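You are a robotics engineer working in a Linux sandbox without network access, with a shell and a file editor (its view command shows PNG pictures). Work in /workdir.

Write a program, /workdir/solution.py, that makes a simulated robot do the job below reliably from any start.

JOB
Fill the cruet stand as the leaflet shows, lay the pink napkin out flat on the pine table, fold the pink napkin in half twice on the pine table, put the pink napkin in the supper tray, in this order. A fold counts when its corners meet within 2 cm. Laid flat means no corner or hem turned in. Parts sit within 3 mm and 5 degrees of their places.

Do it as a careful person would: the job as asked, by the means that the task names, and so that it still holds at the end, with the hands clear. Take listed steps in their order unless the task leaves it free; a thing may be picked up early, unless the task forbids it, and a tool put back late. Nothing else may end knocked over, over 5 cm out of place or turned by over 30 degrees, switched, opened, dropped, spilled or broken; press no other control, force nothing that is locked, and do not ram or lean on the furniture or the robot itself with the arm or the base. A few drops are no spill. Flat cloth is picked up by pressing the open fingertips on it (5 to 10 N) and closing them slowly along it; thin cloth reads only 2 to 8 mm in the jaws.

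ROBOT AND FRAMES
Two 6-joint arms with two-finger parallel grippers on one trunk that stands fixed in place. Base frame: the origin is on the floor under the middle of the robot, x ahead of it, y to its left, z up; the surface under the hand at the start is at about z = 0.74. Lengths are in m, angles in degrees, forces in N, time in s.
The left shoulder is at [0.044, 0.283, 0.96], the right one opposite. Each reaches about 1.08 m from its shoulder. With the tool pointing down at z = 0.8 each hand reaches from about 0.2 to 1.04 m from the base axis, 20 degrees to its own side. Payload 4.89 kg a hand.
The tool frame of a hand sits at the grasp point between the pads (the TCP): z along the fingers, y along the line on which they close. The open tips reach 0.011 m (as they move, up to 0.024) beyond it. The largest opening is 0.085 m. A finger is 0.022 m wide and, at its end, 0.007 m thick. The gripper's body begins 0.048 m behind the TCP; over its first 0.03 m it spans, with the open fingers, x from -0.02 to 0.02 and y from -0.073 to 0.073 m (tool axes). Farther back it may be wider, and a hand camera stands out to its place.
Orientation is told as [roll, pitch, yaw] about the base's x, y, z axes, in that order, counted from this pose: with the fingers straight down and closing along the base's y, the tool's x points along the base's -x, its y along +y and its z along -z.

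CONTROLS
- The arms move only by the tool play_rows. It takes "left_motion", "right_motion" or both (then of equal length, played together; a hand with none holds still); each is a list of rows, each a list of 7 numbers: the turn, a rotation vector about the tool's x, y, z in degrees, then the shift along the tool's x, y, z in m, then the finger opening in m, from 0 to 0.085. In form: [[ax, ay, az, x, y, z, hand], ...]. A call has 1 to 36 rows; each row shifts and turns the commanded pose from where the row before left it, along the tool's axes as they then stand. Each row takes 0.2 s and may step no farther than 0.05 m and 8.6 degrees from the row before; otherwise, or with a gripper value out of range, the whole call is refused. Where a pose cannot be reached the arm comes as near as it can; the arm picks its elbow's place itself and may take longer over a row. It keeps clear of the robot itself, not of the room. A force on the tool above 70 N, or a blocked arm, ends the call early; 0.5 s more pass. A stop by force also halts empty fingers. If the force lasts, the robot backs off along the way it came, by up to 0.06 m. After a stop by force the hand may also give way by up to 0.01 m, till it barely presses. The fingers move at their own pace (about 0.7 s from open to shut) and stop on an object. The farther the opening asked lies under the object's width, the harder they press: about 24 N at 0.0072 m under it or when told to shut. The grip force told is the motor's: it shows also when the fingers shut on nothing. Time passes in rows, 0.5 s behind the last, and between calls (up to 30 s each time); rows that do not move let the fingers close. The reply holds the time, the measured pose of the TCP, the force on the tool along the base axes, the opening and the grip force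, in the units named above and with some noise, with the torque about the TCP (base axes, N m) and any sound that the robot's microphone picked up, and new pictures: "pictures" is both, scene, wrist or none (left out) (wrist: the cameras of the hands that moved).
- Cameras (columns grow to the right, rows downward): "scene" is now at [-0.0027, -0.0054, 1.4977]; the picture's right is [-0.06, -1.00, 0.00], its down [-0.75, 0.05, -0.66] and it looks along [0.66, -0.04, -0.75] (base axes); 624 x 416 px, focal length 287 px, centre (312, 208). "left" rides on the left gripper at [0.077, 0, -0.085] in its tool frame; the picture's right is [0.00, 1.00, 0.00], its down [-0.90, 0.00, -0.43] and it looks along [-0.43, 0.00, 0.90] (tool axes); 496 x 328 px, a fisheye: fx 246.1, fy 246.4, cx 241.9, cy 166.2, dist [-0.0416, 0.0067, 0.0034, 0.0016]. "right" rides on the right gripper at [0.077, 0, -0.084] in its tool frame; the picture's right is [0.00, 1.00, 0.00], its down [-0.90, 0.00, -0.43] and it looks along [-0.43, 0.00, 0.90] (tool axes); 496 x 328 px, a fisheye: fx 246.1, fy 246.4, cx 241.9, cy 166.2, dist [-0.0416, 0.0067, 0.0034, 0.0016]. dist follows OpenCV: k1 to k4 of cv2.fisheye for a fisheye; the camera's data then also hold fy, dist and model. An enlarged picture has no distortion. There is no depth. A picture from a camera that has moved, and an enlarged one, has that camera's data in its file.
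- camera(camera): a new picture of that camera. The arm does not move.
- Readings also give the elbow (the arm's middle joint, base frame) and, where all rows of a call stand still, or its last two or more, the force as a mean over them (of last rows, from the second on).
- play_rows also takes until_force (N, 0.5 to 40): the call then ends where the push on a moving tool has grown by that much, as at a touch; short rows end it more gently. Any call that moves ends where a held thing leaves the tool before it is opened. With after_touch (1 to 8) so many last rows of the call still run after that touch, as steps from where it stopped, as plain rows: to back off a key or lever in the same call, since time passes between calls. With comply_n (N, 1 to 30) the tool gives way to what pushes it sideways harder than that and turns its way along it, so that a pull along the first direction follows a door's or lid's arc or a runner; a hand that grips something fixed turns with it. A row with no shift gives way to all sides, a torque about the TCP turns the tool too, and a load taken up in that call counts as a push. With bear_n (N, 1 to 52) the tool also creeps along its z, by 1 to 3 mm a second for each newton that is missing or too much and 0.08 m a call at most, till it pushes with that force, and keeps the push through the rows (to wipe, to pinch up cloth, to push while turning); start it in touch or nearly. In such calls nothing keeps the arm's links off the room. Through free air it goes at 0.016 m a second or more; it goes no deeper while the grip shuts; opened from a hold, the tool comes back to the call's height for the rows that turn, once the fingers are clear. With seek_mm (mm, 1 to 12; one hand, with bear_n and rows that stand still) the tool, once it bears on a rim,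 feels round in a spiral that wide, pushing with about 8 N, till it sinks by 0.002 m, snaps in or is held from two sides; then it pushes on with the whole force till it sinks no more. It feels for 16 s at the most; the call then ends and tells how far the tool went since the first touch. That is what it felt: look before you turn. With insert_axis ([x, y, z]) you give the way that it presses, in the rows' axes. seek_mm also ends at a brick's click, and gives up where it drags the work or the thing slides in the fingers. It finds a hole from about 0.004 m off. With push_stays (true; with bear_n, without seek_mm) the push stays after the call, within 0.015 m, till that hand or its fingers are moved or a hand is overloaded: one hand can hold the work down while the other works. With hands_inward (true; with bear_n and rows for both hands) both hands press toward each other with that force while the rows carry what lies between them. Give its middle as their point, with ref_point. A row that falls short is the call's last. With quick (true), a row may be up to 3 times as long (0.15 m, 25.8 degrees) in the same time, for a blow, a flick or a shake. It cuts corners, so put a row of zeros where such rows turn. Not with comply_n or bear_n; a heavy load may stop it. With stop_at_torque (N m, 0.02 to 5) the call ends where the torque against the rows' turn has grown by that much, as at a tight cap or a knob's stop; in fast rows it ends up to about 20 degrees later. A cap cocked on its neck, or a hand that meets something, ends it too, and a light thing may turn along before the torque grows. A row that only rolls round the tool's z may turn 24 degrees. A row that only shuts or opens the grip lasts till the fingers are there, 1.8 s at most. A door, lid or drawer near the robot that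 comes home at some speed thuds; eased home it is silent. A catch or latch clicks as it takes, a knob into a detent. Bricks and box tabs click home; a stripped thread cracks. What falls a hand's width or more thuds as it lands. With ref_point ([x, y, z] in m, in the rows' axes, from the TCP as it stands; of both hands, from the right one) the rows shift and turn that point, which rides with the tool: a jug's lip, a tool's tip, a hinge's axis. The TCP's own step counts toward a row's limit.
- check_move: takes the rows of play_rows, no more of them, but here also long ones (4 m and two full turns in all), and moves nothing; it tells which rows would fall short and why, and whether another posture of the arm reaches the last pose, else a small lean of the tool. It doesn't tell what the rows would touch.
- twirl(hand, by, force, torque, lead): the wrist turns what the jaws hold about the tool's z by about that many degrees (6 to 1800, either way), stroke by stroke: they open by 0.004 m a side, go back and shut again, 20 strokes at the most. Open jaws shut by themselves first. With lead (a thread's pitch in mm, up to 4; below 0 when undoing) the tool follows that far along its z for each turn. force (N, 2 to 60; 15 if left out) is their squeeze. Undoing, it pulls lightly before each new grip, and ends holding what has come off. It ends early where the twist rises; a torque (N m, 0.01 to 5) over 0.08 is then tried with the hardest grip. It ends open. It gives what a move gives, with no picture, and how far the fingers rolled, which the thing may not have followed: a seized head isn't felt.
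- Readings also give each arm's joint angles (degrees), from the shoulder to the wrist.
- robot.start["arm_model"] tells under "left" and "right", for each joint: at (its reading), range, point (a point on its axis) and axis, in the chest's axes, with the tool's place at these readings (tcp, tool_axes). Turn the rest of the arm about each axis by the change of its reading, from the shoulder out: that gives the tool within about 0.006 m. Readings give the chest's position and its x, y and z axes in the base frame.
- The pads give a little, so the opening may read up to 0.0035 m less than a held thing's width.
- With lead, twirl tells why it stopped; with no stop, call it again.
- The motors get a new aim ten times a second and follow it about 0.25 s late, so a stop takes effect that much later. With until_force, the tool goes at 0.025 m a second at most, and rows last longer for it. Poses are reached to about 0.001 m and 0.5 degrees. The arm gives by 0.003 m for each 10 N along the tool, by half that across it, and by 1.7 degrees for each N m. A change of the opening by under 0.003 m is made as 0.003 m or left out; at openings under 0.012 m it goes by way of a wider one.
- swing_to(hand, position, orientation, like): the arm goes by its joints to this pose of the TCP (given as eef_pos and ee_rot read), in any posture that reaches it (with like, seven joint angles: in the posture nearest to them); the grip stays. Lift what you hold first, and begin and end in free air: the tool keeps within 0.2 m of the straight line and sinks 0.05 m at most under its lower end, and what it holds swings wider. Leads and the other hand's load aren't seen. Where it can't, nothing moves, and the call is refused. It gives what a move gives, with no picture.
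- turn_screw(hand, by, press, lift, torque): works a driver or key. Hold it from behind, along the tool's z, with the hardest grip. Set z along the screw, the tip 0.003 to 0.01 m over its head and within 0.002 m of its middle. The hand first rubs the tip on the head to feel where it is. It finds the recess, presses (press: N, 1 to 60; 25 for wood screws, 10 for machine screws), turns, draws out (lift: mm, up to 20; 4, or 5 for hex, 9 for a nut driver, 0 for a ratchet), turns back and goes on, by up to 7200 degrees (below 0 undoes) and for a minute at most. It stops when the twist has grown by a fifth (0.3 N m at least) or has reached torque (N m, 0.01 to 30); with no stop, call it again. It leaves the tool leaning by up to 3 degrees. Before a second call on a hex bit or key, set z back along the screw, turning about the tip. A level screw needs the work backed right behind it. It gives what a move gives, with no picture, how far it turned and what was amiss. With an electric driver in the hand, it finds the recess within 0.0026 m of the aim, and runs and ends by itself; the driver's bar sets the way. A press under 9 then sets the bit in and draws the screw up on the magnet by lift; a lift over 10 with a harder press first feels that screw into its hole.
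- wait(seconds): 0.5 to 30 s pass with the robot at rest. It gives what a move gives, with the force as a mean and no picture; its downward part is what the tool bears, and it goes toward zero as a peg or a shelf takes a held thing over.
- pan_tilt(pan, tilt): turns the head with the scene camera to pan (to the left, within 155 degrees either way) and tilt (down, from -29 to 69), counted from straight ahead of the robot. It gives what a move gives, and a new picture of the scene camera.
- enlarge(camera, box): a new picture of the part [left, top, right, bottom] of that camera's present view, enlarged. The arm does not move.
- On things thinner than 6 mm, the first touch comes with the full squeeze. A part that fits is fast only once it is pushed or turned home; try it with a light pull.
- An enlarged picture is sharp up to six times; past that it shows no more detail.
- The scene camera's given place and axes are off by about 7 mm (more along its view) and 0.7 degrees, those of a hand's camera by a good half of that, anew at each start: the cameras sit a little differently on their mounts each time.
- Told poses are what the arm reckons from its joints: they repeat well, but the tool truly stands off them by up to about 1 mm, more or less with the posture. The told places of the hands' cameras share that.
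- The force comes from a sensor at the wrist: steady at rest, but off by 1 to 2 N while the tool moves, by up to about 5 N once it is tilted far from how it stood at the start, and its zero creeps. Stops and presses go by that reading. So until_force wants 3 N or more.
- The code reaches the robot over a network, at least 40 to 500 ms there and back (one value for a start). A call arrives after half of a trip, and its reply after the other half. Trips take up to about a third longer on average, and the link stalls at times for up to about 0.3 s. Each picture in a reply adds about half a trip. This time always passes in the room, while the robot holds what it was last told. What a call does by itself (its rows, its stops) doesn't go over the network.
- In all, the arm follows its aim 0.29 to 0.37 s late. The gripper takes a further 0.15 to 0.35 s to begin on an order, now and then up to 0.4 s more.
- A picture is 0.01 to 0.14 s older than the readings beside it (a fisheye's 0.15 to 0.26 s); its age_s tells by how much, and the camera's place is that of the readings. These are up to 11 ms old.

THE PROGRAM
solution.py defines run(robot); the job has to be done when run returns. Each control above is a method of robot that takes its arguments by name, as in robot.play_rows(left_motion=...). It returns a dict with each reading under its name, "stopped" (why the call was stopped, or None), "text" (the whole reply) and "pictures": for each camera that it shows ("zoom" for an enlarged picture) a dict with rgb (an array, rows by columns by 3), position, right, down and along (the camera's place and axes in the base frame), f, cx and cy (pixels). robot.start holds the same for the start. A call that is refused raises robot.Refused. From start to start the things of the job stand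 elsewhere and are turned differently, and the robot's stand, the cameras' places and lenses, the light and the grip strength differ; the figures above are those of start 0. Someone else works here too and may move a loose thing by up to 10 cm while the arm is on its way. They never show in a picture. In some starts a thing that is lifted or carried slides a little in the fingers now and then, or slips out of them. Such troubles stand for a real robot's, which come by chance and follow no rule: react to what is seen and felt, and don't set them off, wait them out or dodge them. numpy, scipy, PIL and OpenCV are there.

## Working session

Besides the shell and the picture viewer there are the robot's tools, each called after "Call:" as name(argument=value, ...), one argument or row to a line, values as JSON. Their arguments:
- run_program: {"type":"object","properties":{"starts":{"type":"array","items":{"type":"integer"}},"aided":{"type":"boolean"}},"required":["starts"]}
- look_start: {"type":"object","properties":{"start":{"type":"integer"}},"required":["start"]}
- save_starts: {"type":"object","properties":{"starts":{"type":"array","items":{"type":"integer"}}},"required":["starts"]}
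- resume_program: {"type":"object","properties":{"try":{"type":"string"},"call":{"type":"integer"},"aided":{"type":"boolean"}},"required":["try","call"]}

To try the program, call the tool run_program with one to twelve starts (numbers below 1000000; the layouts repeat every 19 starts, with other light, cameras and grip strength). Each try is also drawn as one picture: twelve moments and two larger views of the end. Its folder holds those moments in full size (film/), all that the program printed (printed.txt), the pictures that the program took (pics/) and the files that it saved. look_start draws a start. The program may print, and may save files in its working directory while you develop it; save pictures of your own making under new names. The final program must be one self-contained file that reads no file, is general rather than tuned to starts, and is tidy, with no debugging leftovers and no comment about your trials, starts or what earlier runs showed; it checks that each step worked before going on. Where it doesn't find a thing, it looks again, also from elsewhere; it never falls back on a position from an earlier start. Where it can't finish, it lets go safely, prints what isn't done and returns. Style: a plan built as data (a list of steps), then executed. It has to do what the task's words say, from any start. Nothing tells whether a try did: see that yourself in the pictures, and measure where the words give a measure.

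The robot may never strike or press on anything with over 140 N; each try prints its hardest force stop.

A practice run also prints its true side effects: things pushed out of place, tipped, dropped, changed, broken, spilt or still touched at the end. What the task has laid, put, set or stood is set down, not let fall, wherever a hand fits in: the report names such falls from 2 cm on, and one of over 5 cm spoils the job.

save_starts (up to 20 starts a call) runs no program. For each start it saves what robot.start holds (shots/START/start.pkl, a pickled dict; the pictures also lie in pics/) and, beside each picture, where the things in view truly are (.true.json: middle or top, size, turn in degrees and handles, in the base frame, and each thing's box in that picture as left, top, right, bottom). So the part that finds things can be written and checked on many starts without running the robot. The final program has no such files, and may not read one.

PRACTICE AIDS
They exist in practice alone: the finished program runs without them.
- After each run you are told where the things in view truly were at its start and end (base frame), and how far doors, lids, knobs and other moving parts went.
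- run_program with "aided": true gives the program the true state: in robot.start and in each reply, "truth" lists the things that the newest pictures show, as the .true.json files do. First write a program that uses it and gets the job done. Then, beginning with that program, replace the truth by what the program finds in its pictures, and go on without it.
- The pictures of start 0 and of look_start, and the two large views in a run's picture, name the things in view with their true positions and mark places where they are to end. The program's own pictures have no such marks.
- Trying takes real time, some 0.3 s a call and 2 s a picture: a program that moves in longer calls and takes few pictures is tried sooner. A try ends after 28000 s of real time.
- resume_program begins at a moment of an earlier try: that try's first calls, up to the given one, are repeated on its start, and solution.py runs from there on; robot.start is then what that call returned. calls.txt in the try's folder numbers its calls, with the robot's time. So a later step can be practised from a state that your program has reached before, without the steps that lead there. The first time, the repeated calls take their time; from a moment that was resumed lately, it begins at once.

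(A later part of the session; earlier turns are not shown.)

View /workdir/tmp/m.png

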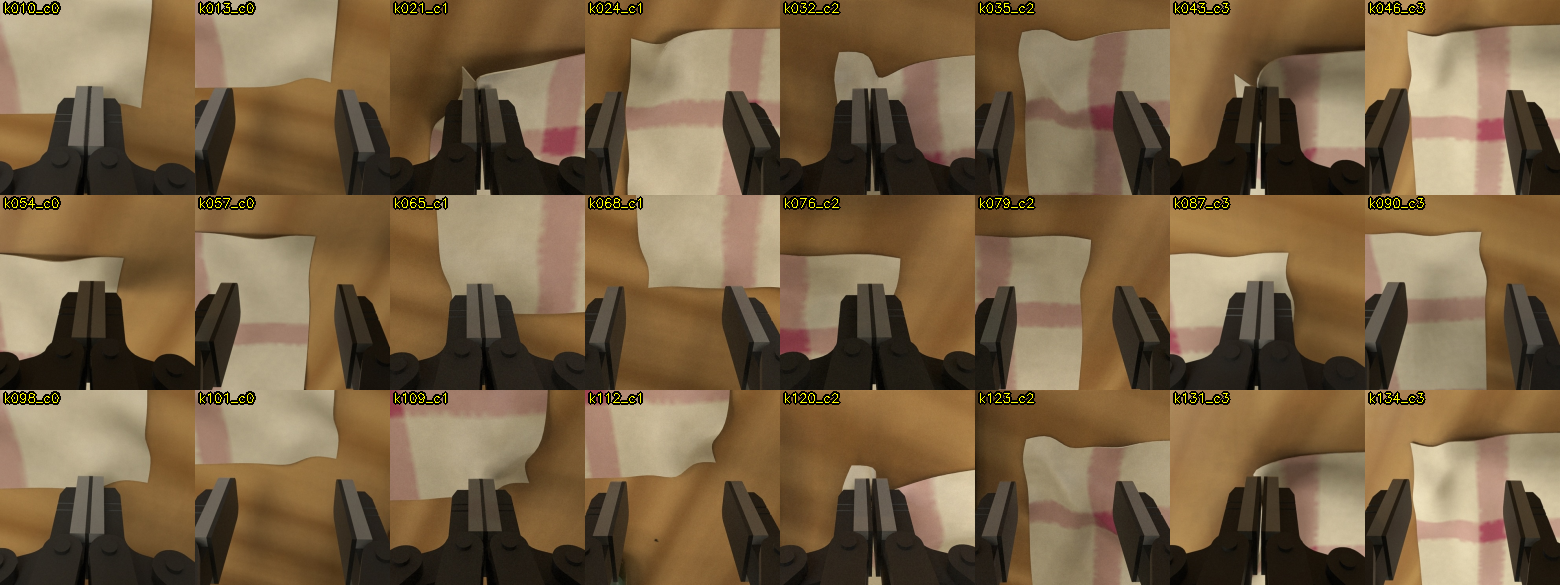

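```bash
cd /workdir && ls dev runs && wc -l dev/*.py && cat dev/mk.sh && cat dev/p3_robot.py
```

```text
dev:
dbg.py
dv.py
e1.py
e2.py
e3.py
e4.py
mk.sh
mont.py
p1_views.py
p2_calib.py
p3_robot.py
p4_find.py
p5_scene.py
p6_cruet.py
p7_cloth.py
p8_napkin.py
p9_plan.py
x1.py
x2.py
x3.py
x4.py
x5.py
xlib.py
xr.py

runs:
002_start0
003_start0
004_start0
004_start1
004_start10
004_start11
004_start2
004_start3
004_start4
004_start5
004_start6
004_start7
004_start8
004_start9
005_start12
005_start14
005_start17
005_start18
005_start2
005_start3
006_start1
006_start10
006_start16
006_start6
006_start7
006_start8
007_start0
007_start1
007_start6
008_start101
008_start25
008_start44
008_start6
008_start63
008_start82
009_start11
009_start14
009_start18
009_start2
009_start4
009_start6
010_start11
011_start11
012_start11
013_start11
014_start11
015_start2
015_start21
015_start40
015_start59
015_start78
015_start97
016_start2
016_start21
016_start40
016_start59
016_start78
016_start97
017_start21
018_start21
019_start21
    56 dev/dbg.py
    21 dev/dv.py
    15 dev/e1.py
     8 dev/e2.py
    26 dev/e3.py
    22 dev/e4.py
    14 dev/mont.py
   153 dev/p1_views.py
    86 dev/p2_calib.py
   169 dev/p3_robot.py
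   355 dev/p4_find.py
   201 dev/p5_scene.py
   168 dev/p6_cruet.py
    70 dev/p7_cloth.py
   223 dev/p8_napkin.py
    24 dev/p9_plan.py
     8 dev/x1.py
    11 dev/x2.py
    66 dev/x3.py
    92 dev/x4.py
    19 dev/x5.py
    74 dev/xlib.py
    27 dev/xr.py
  1908 total
#!/bin/sh
cd /workdir; cat dev/p[0-9]_*.py dev/dbg.py "$@" > solution.py; python3 -c "import ast;ast.parse(open('/workdir/solution.py').read())"


# ---------------------------------------------------------------- the robot

class Trouble(Exception):
    """A step did not go as meant; the caller looks again and tries anew."""


Pose = namedtuple("Pose", "position axes opening", defaults=(None, None, None))

ROW_TIME, ROWS_PER_CALL, ROW_SHIFT, ROW_TURN = 0.2, 36, 0.048, 8.3
WIDE_OPEN = 0.085
CAMERA_IN_TOOL = np.array([0.077, 0.0, -0.085])
ARM_LENGTH, WRIST_LENGTH, WRIST_AHEAD, WRIST_ASIDE = 0.817, 0.242, 0.1, 0.133


def fingertip(opening):
    """How far the fingertips reach beyond the TCP."""
    return float(np.interp(opening, [0.0, 0.02, 0.04, 0.06, 0.085], [0.0245, 0.024, 0.022, 0.0185, 0.011]))


def reach_to_spare(hand, position, axes=None):
    """How much farther out the arm could bring this pose; below zero it is out of reach."""
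    fingers = np.array([0.0, 0.0, -1.0]) if axes is None else axes[:, 2]
    wrist = np.asarray(position) - (WRIST_LENGTH - 0.1) * fingers - [0.06, 0.42 * SIDE[hand], 0.96]
    out = np.sqrt(max(wrist[:2] @ wrist[:2] - WRIST_ASIDE ** 2, 0.0))
    lean = np.arcsin(np.clip(fingers[:2] @ unit(wrist[:2]), -1, 1))
    out -= WRIST_AHEAD * np.cos(lean) + 0.1 * np.sin(lean)
    up = wrist[2] + 0.1 * np.cos(lean) - WRIST_AHEAD * np.sin(lean)
    return ARM_LENGTH - float(np.hypot(out, up))


class Rig:
    """The arms and cameras, with poses in the base frame and pictures that know their mount errors."""

    def __init__(self, robot):
        self.robot = robot
        self.reading = robot.start
        self.errors = {camera: np.zeros(6) for camera in HANDS + ("scene",)}
        self.aim = {hand: self.pose(hand) for hand in HANDS}
        self.lens = dict(robot.start["pictures"])

    def pose(self, hand):
        roll, pitch, yaw = self.reading[f"{hand}_ee_rot"]
        return Pose(np.array(self.reading[f"{hand}_eef_pos"], float), tool_axes(yaw, pitch, roll),
                    min(self.width(hand), WIDE_OPEN))

    def width(self, hand):
        return float(self.reading[f"{hand}_gripper_width"])

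    def squeeze(self, hand):
        return float(self.reading[f"{hand}_grip_force"])

    def force(self, hand):
        return np.array(self.reading.get(f"{hand}_mean force") or self.reading[f"{hand}_contact_force"], float)

    def arm_solids(self, hand):
        """The arm's links as convex sets of points."""
        model = self.robot.start["arm_model"][hand]
        turn, shift, joints = np.eye(3), np.array(self.reading["chest position"], float), []
        for point, axis, at, now in zip(model["point"], model["axis"], model["at"], self.reading[f"{hand}_joint angles"]):
            joints.append(shift + turn @ point)
            swing = turn_about(axis, now - at)
            shift, turn = joints[-1] - turn @ swing @ point, turn @ swing
        pose = self.pose(hand)
        chain = [joints[3], joints[4], joints[5], pose.position - WRIST_LENGTH * pose.axes[:, 2], pose.position - 0.15 * pose.axes[:, 2]]
        ball = np.array([unit(way) for way in itertools.product((-1, 0, 1), repeat=3) if any(way)]) * 0.07
        return [np.vstack([a + ball, b + ball]) for a, b in zip(chain, chain[1:])]

    def move(self, paths, speed=0.24, rest=0, **options):
        """Lead each hand through its list of poses (a field left None stays), all hands in step.

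        rest adds so many still rows. Returns why the move was stopped, or None.
        """
        aims = {hand: self.aim[hand] for hand in paths}
        steps = []
        for targets in zip(*paths.values()):
            ends = {hand: Pose(*(old if new is None else new for old, new in zip(aims[hand], target)))
                    for hand, target in zip(paths, targets)}
            turns = {hand: Rotation.from_matrix(aims[hand].axes.T @ ends[hand].axes).as_rotvec() for hand in paths}
            count = int(np.ceil(max(
                max(distance(aims[hand].position, ends[hand].position) / min(speed * ROW_TIME, ROW_SHIFT),
                    np.degrees(np.linalg.norm(turns[hand])) / ROW_TURN, 1) for hand in paths) - 1e-6))
            for part in np.arange(1, count + 1) / count:
                steps.append({hand: Pose(aims[hand].position + part * (ends[hand].position - aims[hand].position),
                                         aims[hand].axes @ Rotation.from_rotvec(part * turns[hand]).as_matrix(),
                                         ends[hand].opening) for hand in paths})
            aims = ends
        steps += [aims] * rest
        for first in range(0, len(steps), ROWS_PER_CALL):
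            stopped = self._play(steps[first:first + ROWS_PER_CALL], options)
            if stopped:
                return stopped
        return None

    def _play(self, steps, options):
        motions = {}
        for hand in steps[0]:
            rows = motions[f"{hand}_motion"] = []
            for step in steps:
                before, after = self.aim[hand], step[hand]
                turn = Rotation.from_matrix(before.axes.T @ after.axes).as_rotvec(degrees=True)
                shift = before.axes.T @ (after.position - before.position)
                rows.append([round(float(value), 6) for value in (*turn, *shift, after.opening)])
                self.aim[hand] = after
        self.reading = self.robot.play_rows(**motions, **options)
        stopped = self.reading["stopped"]
        for hand in steps[0]:
            short = distance(self.pose(hand).position, self.aim[hand].position) > 0.012
            if short and not stopped and "bear_n" not in options:
                stopped = f"the {hand} hand fell short"
        for hand in steps[0]:
            if stopped or "bear_n" in options:
                self.aim[hand] = self.pose(hand)._replace(opening=self.aim[hand].opening)
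        return stopped

    def go(self, paths, **options):
        """A move that has to reach its end."""
        stopped = self.move(paths, **options)
        if stopped:
            raise Trouble(stopped)

    def settle(self, hands, rest=1):
        """Take out what is left between the aimed and the measured poses of hands in free air."""
        goals = {hand: self.aim[hand] for hand in hands}
        for hand in hands:
            self.aim[hand] = self.pose(hand)._replace(opening=goals[hand].opening)
        self.go({hand: [goal] for hand, goal in goals.items()}, rest=rest)

    def grip(self, openings, **options):
        return self.move({hand: [Pose(opening=opening)] for hand, opening in openings.items()}, **options)

    def wait(self, seconds):
        self.reading = self.robot.wait(seconds=seconds)

    def turn_head(self, pan, tilt):
        self.reading = self.robot.pan_tilt(pan=pan, tilt=tilt)
        self.lens["scene"] = self.reading["pictures"]["scene"]

    def picture(self, camera):
        self.lens[camera] = self.robot.camera(camera=camera)["pictures"][camera]
        return View(self.lens[camera], self.errors[camera])

    def camera_now(self, camera):
        """The camera as it stands now, for aiming; its picture is an old one."""
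        lens = dict(self.lens[camera])
        if camera in HANDS:
            start = self.robot.start
            roll, pitch, yaw = start[f"{camera}_ee_rot"]
            pose, lens = self.pose(camera), dict(start["pictures"][camera])
            turn = pose.axes @ tool_axes(yaw, pitch, roll).T
            lens["position"] = pose.position + turn @ np.subtract(lens["position"], start[f"{camera}_eef_pos"])
            lens.update({key: turn @ np.asarray(lens[key]) for key in ("right", "down", "along")})
        return View(lens, self.errors[camera])

    def close_up(self, camera, points):
        """An enlarged picture that holds these points."""
        view = self.camera_now(camera)
        pixels = view.project(np.reshape(points, (-1, 3)))
        low = np.clip(np.floor(pixels.min(0)) - 2, 0, view.size - 24)
        high = np.clip(np.ceil(pixels.max(0)) + 2, low + 24, view.size)
        reply = self.robot.enlarge(camera=camera, box=[int(value) for value in (*low, *high)])
        return View(reply["pictures"]["zoom"], self.errors[camera])


def box_around(centre, reach, height=0.0):
    """The corners of an upright box on the table."""
    corners = np.asarray(centre)[:2] + np.array([[1, 1], [1, -1], [-1, -1], [-1, 1]]) * reach
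    return np.vstack([at_height(corners, 0.0), at_height(corners, height)])
```

```bash
cd /workdir && cat dev/p7_cloth.py dev/p8_napkin.py
```

```text
# ---------------------------------------------------------------- seeing the napkin

NAPKIN = 0.3
STRIPES, STRIPE_HALF = (0.062, 0.15, 0.238), 0.009
CLOTH_CELL = 0.001

# inward: the unit vector that halves the corner; merit: near 1 for a true corner that lies open.
Corner = namedtuple("Corner", "tip inward merit")


def meeting_point(first, second):
    """Where the straight lines through two sets of points cross."""
    normals = [np.linalg.svd(points - points.mean(0))[2][1] for points in (first, second)]
    if abs(np.linalg.det(normals)) < 0.3:
        return (first[0] + second[0]) / 2
    return np.linalg.solve(normals, [normal @ points.mean(0) for normal, points in zip(normals, (first, second))])


class Cloth:
    """The napkin from above: its patch on a fine map, its outline in steps of 1 mm, and its corners."""

    def __init__(self, grid, mask, pink):
        self.grid, self.mask, self.pink = grid, mask, pink
        self.area = float(mask.sum()) * grid.cell ** 2
        self.centre = grid.xy[mask].mean(0)
        contour = max(cv2.findContours(mask.astype(np.uint8), cv2.RETR_EXTERNAL, cv2.CHAIN_APPROX_NONE)[0], key=len)
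        points = ndimage.gaussian_filter1d(grid.places(contour[:, 0]), 1.5, axis=0, mode="wrap")
        if cv2.contourArea(points.astype(np.float32), oriented=True) < 0:
            points = points[::-1]
        points = np.vstack([points, points[:1]])
        length = np.append(0, np.cumsum(np.linalg.norm(np.diff(points, axis=0), axis=1)))
        self.outline = np.column_stack([np.interp(np.arange(0, length[-1], 0.001), length, column) for column in points.T])
        self.corners = self._find_corners()

    def _stretch(self, start, first, last):
        """The outline from so many to so many mm beyond a point of it; counter-clockwise if they are positive."""
        return self.outline[(start + np.arange(first, last, np.sign(last - first))) % len(self.outline)]

    def _angles(self, span):
        ahead, behind = (np.roll(self.outline, shift, 0) - self.outline for shift in (-span, span))
        return np.degrees(np.arctan2(behind[:, 1], behind[:, 0]) - np.arctan2(ahead[:, 1], ahead[:, 0])) % 360

    def _stripe_match(self, index, way):
        """How well the outline on one side of a point shows a hem's first stripe."""
        hem = self._stretch(index, 0, 110 * way)
        along = way * (self._stretch(index, 3 * way, 113 * way) - self._stretch(index, -3 * way, 107 * way))
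        inside = hem + 0.005 * along[:, ::-1] * [-1, 1] / np.linalg.norm(along, axis=1, keepdims=True)
        pink = sample(self.pink, self.grid.pixels(inside))
        return float(max(pink[start:start + 12].mean() for start in range(46, 68)) - 2 * pink[6:40].mean() - 0.5 * pink[90:].mean())

    def _find_corners(self):
        near, far = self._angles(12), self._angles(40)
        blunt = (2 * near + far) / 3
        corners = []
        for index in np.flatnonzero((blunt == ndimage.minimum_filter1d(blunt, 41, mode="wrap")) & (blunt < 135)):
            sides = [self._stretch(index, 4 * way, 22 * way) for way in (1, -1)]
            tip = meeting_point(*sides)
            tip = tip if distance(tip, self.outline[index]) < 0.004 else self.outline[index]
            inward = unit(sum(unit(side[-1] - tip) for side in sides))
            square = np.exp(-((near[index] - 93) / 35) ** 2 - ((far[index] - 86) / 35) ** 2)
            stripes = np.mean([max(self._stripe_match(index, way), 0.0) for way in (1, -1)])
            corners.append(Corner(tip, inward, float(0.4 * square + 0.3 * stripes + 0.3 * square * stripes)))
        return sorted(corners, key=lambda corner: -corner.merit)


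def see_cloth(sight, grid, allowed=True):
    mask = cloth_mask(sight, grid, 0.002, allowed)
    return None if mask is None else Cloth(grid, mask, sight.map(grid, ["pink"], 0.002))


# ---------------------------------------------------------------- handling the napkin

PINCH_FORCE, EMPTY_JAWS = 7, 0.0008
Nip = namedtuple("Nip", "slant opening inset")
NIPS = dict(heap=Nip(90, 0.04, 0.022), fine=Nip(0, 0.03, 0.016), fold=Nip(0, 0.03, 0.016))
HANG_HEIGHT = 0.325

# A hand that holds cloth: the tool's axes at the pinch, and which way the cloth's rim faced there.
Pinch = namedtuple("Pinch", "axes outward")


def look_at_napkin(scene, around, reach=0.24):
    """The napkin as the scene camera sees it past the arms."""
    rig = scene.rig
    view = rig.close_up("scene", box_around(around, reach))
    sight = Sight([view])
    grid = Grid.around(around, reach + 0.04, CLOTH_CELL)
    solids = [solid for hand in HANDS for solid in rig.arm_solids(hand) + hand_solids(rig.pose(hand), 0.004)]
    solids += scene.contents(scene.stand) if scene.stand else []
    hidden, _ = view.from_above(grid, 0.002, covered_by(view, solids))
    cloth = see_cloth(sight, grid, scene.is_open_table(grid.xy) & (hidden < 0.5))
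    if cloth is None:
        raise Trouble("the napkin is not where it was")
    show_cloth(view, cloth)
    return cloth


def tips_at(xy, height, axes, opening=0.0):
    """The pose with the fingertips at this height over the table."""
    return Pose(at_height(xy, height) - axes[:, 2] * fingertip(opening), axes, opening)


def pinch_pose(scene, hand, xy, closing, opening, turn=0.0):
    """The pose just over a pinch, the way round that leaves the most room; turn is how the hand will turn afterwards."""
    posts = scene.posts(cloth=False)

    def merit(pose):
        yaws = np.array([0.0, turn]) + yaw_of(pose.axes)
        camera_out = SIDE[hand] * pose.axes[1, 0]
        return (min(room_left(hand_points(pose), posts), 0.015) + 0.002 * camera_out
                - 0.001 * max(np.abs(yaws + 10).max() - 135, 0))

    return max((tips_at(xy, 0.008, tool_axes(yaw), opening) for yaw in wrap(heading(closing) + np.array([90, -90]))), key=merit)


def pinch(scene, poses):
    """Press the open fingertips on the cloth and close them along it."""
    rig = scene.rig
    scene.travel({hand: pose._replace(position=pose.position + [0, 0, 0.11]) for hand, pose in poses.items()})
    rig.go({hand: [pose] for hand, pose in poses.items()}, speed=0.12)
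    rig.move({hand: [Pose()] * 4 + [Pose(opening=opening) for opening in (*np.linspace(pose.opening, 0.013, 5)[1:], 0.0)]
              for hand, pose in poses.items()}, rest=3, bear_n=PINCH_FORCE)
    note("pinch", [(hand, rig.width(hand), rig.squeeze(hand), rig.pose(hand).position) for hand in poses])
    rig.go({hand: [Pose(rig.aim[hand].position + [0, 0, 0.012])] for hand in poses}, speed=0.06)
    jaws(scene, poses)
    check_held(rig, poses)


def check_held(rig, hands):
    note("  held", [(hand, rig.width(hand), rig.squeeze(hand), rig.force(hand)) for hand in hands])
    for hand in hands:
        if rig.width(hand) < EMPTY_JAWS:
            raise Trouble(f"the {hand} hand does not hold the napkin")


def pinch_corners(scene, corners, outwards, nip):
    """Pinch a corner with each hand named; outwards is the way each corner is to point later on."""
    poses = {}
    for hand, corner in corners.items():
        closing = direction(heading(corner.inward) + nip.slant * np.sign(corner.inward[0] * -corner.inward[1]))
        turn = wrap(heading(outwards[hand]) - heading(-corner.inward))
        poses[hand] = pinch_pose(scene, hand, corner.tip + nip.inset * corner.inward, closing, nip.opening, turn)
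    pinch(scene, poses)
    return {hand: Pinch(poses[hand].axes, -corner.inward) for hand, corner in corners.items()}


def turned(held, outward):
    return turn_about([0, 0, 1], wrap(heading(outward) - heading(held.outward))) @ held.axes


def let_go(scene, hands, opening=0.03):
    rig = scene.rig
    rig.grip({hand: opening for hand in hands})
    rig.go({hand: [Pose(rig.aim[hand].position + [0, 0, 0.04])] for hand in hands}, speed=0.08)


def tips_of(rig, hand):
    aim = rig.aim[hand]
    return aim.position + aim.axes[:, 2] * fingertip(0.0)


def choose_bed(scene):
    """Where the napkin can lie flat with the most free table round it, and how much that is."""
    grid = scene.grid
    free = np.all(np.abs(scene.table.to_local(grid.xy)) < TABLE_HALF - 0.008, -1)
    for x, y, radius, top in scene.posts(cloth=False):
        free &= np.linalg.norm(grid.xy - [x, y], axis=-1) > radius + (0.02 if top > 0.06 else 0.0)
    room = (ndimage.distance_transform_edt(free) - ndimage.distance_transform_edt(~free)).astype(np.float32) * grid.cell
    square = Grid.around((0, 0), NAPKIN / 2 + 0.001, NAPKIN / 8).xy.reshape(-1, 2)
    centres = grid.xy[::2, ::2].reshape(-1, 2)
    centres = centres[(np.abs(centres[:, 1]) < 0.2) & (centres[:, 0] < 0.76)]
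    options = []
    for yaw in range(-20, 21, 5):
        margin = sample(room, grid.pixels(centres[:, None] + Frame(np.zeros(2), yaw).to_base(square)), -1).min(1)
        merit = np.minimum(margin, 0.05) - 0.0003 * abs(yaw) - 0.04 * np.abs(centres[:, 1]) - 0.03 * centres[:, 0]
        options.append((merit.max(), margin[merit.argmax()], Frame(centres[merit.argmax()], yaw)))
    _, margin, bed = max(options, key=lambda option: option[0])
    return bed, float(margin)


def diagonal(bed, way, hand):
    return unit(bed.to_base([way, SIDE[hand]]) - bed.centre)


def pair_at(bed, axes, span, along, height, lean=0.0):
    """Both hands side by side over the bed; lean points their fingers along its first axis."""
    tilt = turn_about([*left_of(direction(bed.yaw)), 0], -lean)
    return {hand: tips_at(bed.to_base([along, SIDE[hand] * span / 2]), height, tilt @ axes[hand]) for hand in HANDS}


def in_step(stations):
    return {hand: [station[hand] for station in stations] for hand in stations[0]}


def hang_and_lay(scene, held, bed, way):
    """Lift the napkin by two corners till it hangs, draw the hem taut, and lay it down towards this end of the bed."""
    rig = scene.rig
    axes = {hand: turned(held[hand], diagonal(bed, way, hand)) for hand in HANDS}
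    tips = {hand: tips_of(rig, hand) for hand in HANDS}
    span = min(distance(*tips.values()), 0.24)
    start, end = -way * (NAPKIN / 2 + 0.035), way * (NAPKIN / 2 - 0.012)
    middle = float(np.clip(bed.to_local(np.mean(list(tips.values()), 0))[0], -0.05, 0.05))
    lean = 20 if way < 0 else 0
    rig.go(in_step([pair_at(bed, axes, span, middle, 0.2)]), speed=0.15)
    rig.go(in_step([pair_at(bed, axes, span, middle, HANG_HEIGHT)]), speed=0.15)
    check_held(rig, HANDS)
    stopped = rig.move(in_step([pair_at(bed, axes, 0.29, middle, HANG_HEIGHT)]), speed=0.008, until_force=3)
    span = distance(*(tips_of(rig, hand) for hand in HANDS))
    note("taut", span, stopped)
    check_held(rig, HANDS)
    span -= 0.005
    rig.go(in_step([pair_at(bed, axes, span, middle, HANG_HEIGHT), pair_at(bed, axes, span, start, HANG_HEIGHT, lean)]), speed=0.12, rest=4)
    check_held(rig, HANDS)
    snapshot(scene, bed.centre, 0.2)
    rig.go(in_step([pair_at(bed, axes, span, start + way * 0.005, 0.29, lean), pair_at(bed, axes, span, end - way * 0.04, 0.025),
                    pair_at(bed, axes, span, end, 0.005)]), speed=0.12)
    check_held(rig, HANDS)
    jaws(scene, HANDS)
    let_go(scene, HANDS)


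def clear_view(scene, bed):
    """Take the hands aside, just out of the scene camera's view of the bed."""
    rig = scene.rig
    rig.go({hand: [Pose(at_height(rig.aim[hand].position, max(rig.aim[hand].position[2] - TABLE_Z, 0.15)))] for hand in HANDS})
    scene.travel({hand: Pose(at_height([0.5, bed.centre[1] + 0.38 * SIDE[hand]], 0.25), tool_axes()) for hand in HANDS})


def corner_near(cloth, place):
    return min(cloth.corners, key=lambda corner: distance(corner.tip, place))


def spread_napkin(scene):
    rig = scene.rig
    bed, margin = choose_bed(scene)
    note("bed", bed, margin)
    scene.bed = bed
    cloth = look_at_napkin(scene, scene.cloth.mean(0), 0.18)
    first = max(cloth.corners, key=lambda corner: corner.merit + 0.3 * corner.inward[0])
    outwards = {hand: diagonal(bed, -1, hand) for hand in HANDS}
    held = pinch_corners(scene, {"left": first}, outwards, NIPS["heap"])
    other = min(cloth.corners, key=lambda corner: corner.tip[1])
    goal = other.tip + 0.235 * unit(unit(first.tip - other.tip) + [0, 1.0])
    rig.go({"left": [tips_at(goal, 0.03, turned(held["left"], outwards["left"]))]}, speed=0.1)
    cloth = look_at_napkin(scene, cloth.centre, 0.2)
    second = max(cloth.corners, key=lambda corner: corner.merit - 5 * distance(corner.tip, other.tip))
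    held.update(pinch_corners(scene, {"right": second}, outwards, NIPS["heap"]))
    hang_and_lay(scene, held, bed, -1)
    clear_view(scene, bed)
    cloth = look_at_napkin(scene, bed.centre, 0.2)
    corners = {hand: corner_near(cloth, bed.to_base([0.17, 0.17 * SIDE[hand]])) for hand in HANDS}
    held = pinch_corners(scene, corners, {hand: diagonal(bed, 1, hand) for hand in HANDS}, NIPS["fine"])
    hang_and_lay(scene, held, bed, 1)
    clear_view(scene, bed)


def first_fold(scene):
    rig, bed = scene.rig, scene.bed
    cloth = look_at_napkin(scene, bed.centre, 0.2)
    far, near = ({hand: corner_near(cloth, bed.to_base([0.17 * way, 0.17 * SIDE[hand]])) for hand in HANDS} for way in (1, -1))
    held = pinch_corners(scene, far, {hand: -far[hand].inward for hand in HANDS}, NIPS["fold"])
    starts = {hand: tips_of(rig, hand)[:2] for hand in HANDS}
    back = unit(sum(near[hand].tip - far[hand].tip for hand in HANDS))
    ends = {hand: starts[hand] + back * ((near[hand].tip - starts[hand]) @ back - 0.7 * NIPS["fold"].inset) for hand in HANDS}
    stations = [{hand: tips_at(starts[hand] + part * (ends[hand] - starts[hand]), height,
                               turn_about([*left_of(back), 0], lean) @ held[hand].axes) for hand in HANDS}
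                for part, height, lean in ((0.25, 0.08, 10), (0.5, 0.125, 20), (0.75, 0.075, 30), (0.94, 0.025, 35), (1.0, 0.012, 35))]
    rig.go(in_step(stations), speed=0.1)
    check_held(rig, HANDS)
    jaws(scene, HANDS)
    let_go(scene, HANDS)
    clear_view(scene, bed)


def second_fold(scene):
    rig, bed = scene.rig, scene.bed
    cloth = look_at_napkin(scene, bed.centre, 0.2)
    local = bed.to_local(cloth.outline)
    low, high = np.percentile(local, 3, axis=0), np.percentile(local, 97, axis=0)
    middle = (low[0] + high[0]) / 2
    start, end = bed.to_base([middle, high[1] - 0.017]), bed.to_base([middle, low[1] + 0.012])
    back = unit(end - start)
    pose = pinch_pose(scene, "left", start, back, 0.024)
    pinch(scene, {"left": pose})
    rig.go({"left": [tips_at(start + part * (end - start), height, turn_about([*left_of(back), 0], lean) @ pose.axes)
                     for part, height, lean in ((0.25, 0.08, 10), (0.5, 0.125, 20), (0.75, 0.075, 30), (0.94, 0.03, 35), (1.0, 0.016, 35))]}, speed=0.1)
    check_held(rig, ["left"])
    jaws(scene, ['left'])
    let_go(scene, ["left"])
    clear_view(scene, bed)
    look_at_napkin(scene, bed.centre, 0.2)
```

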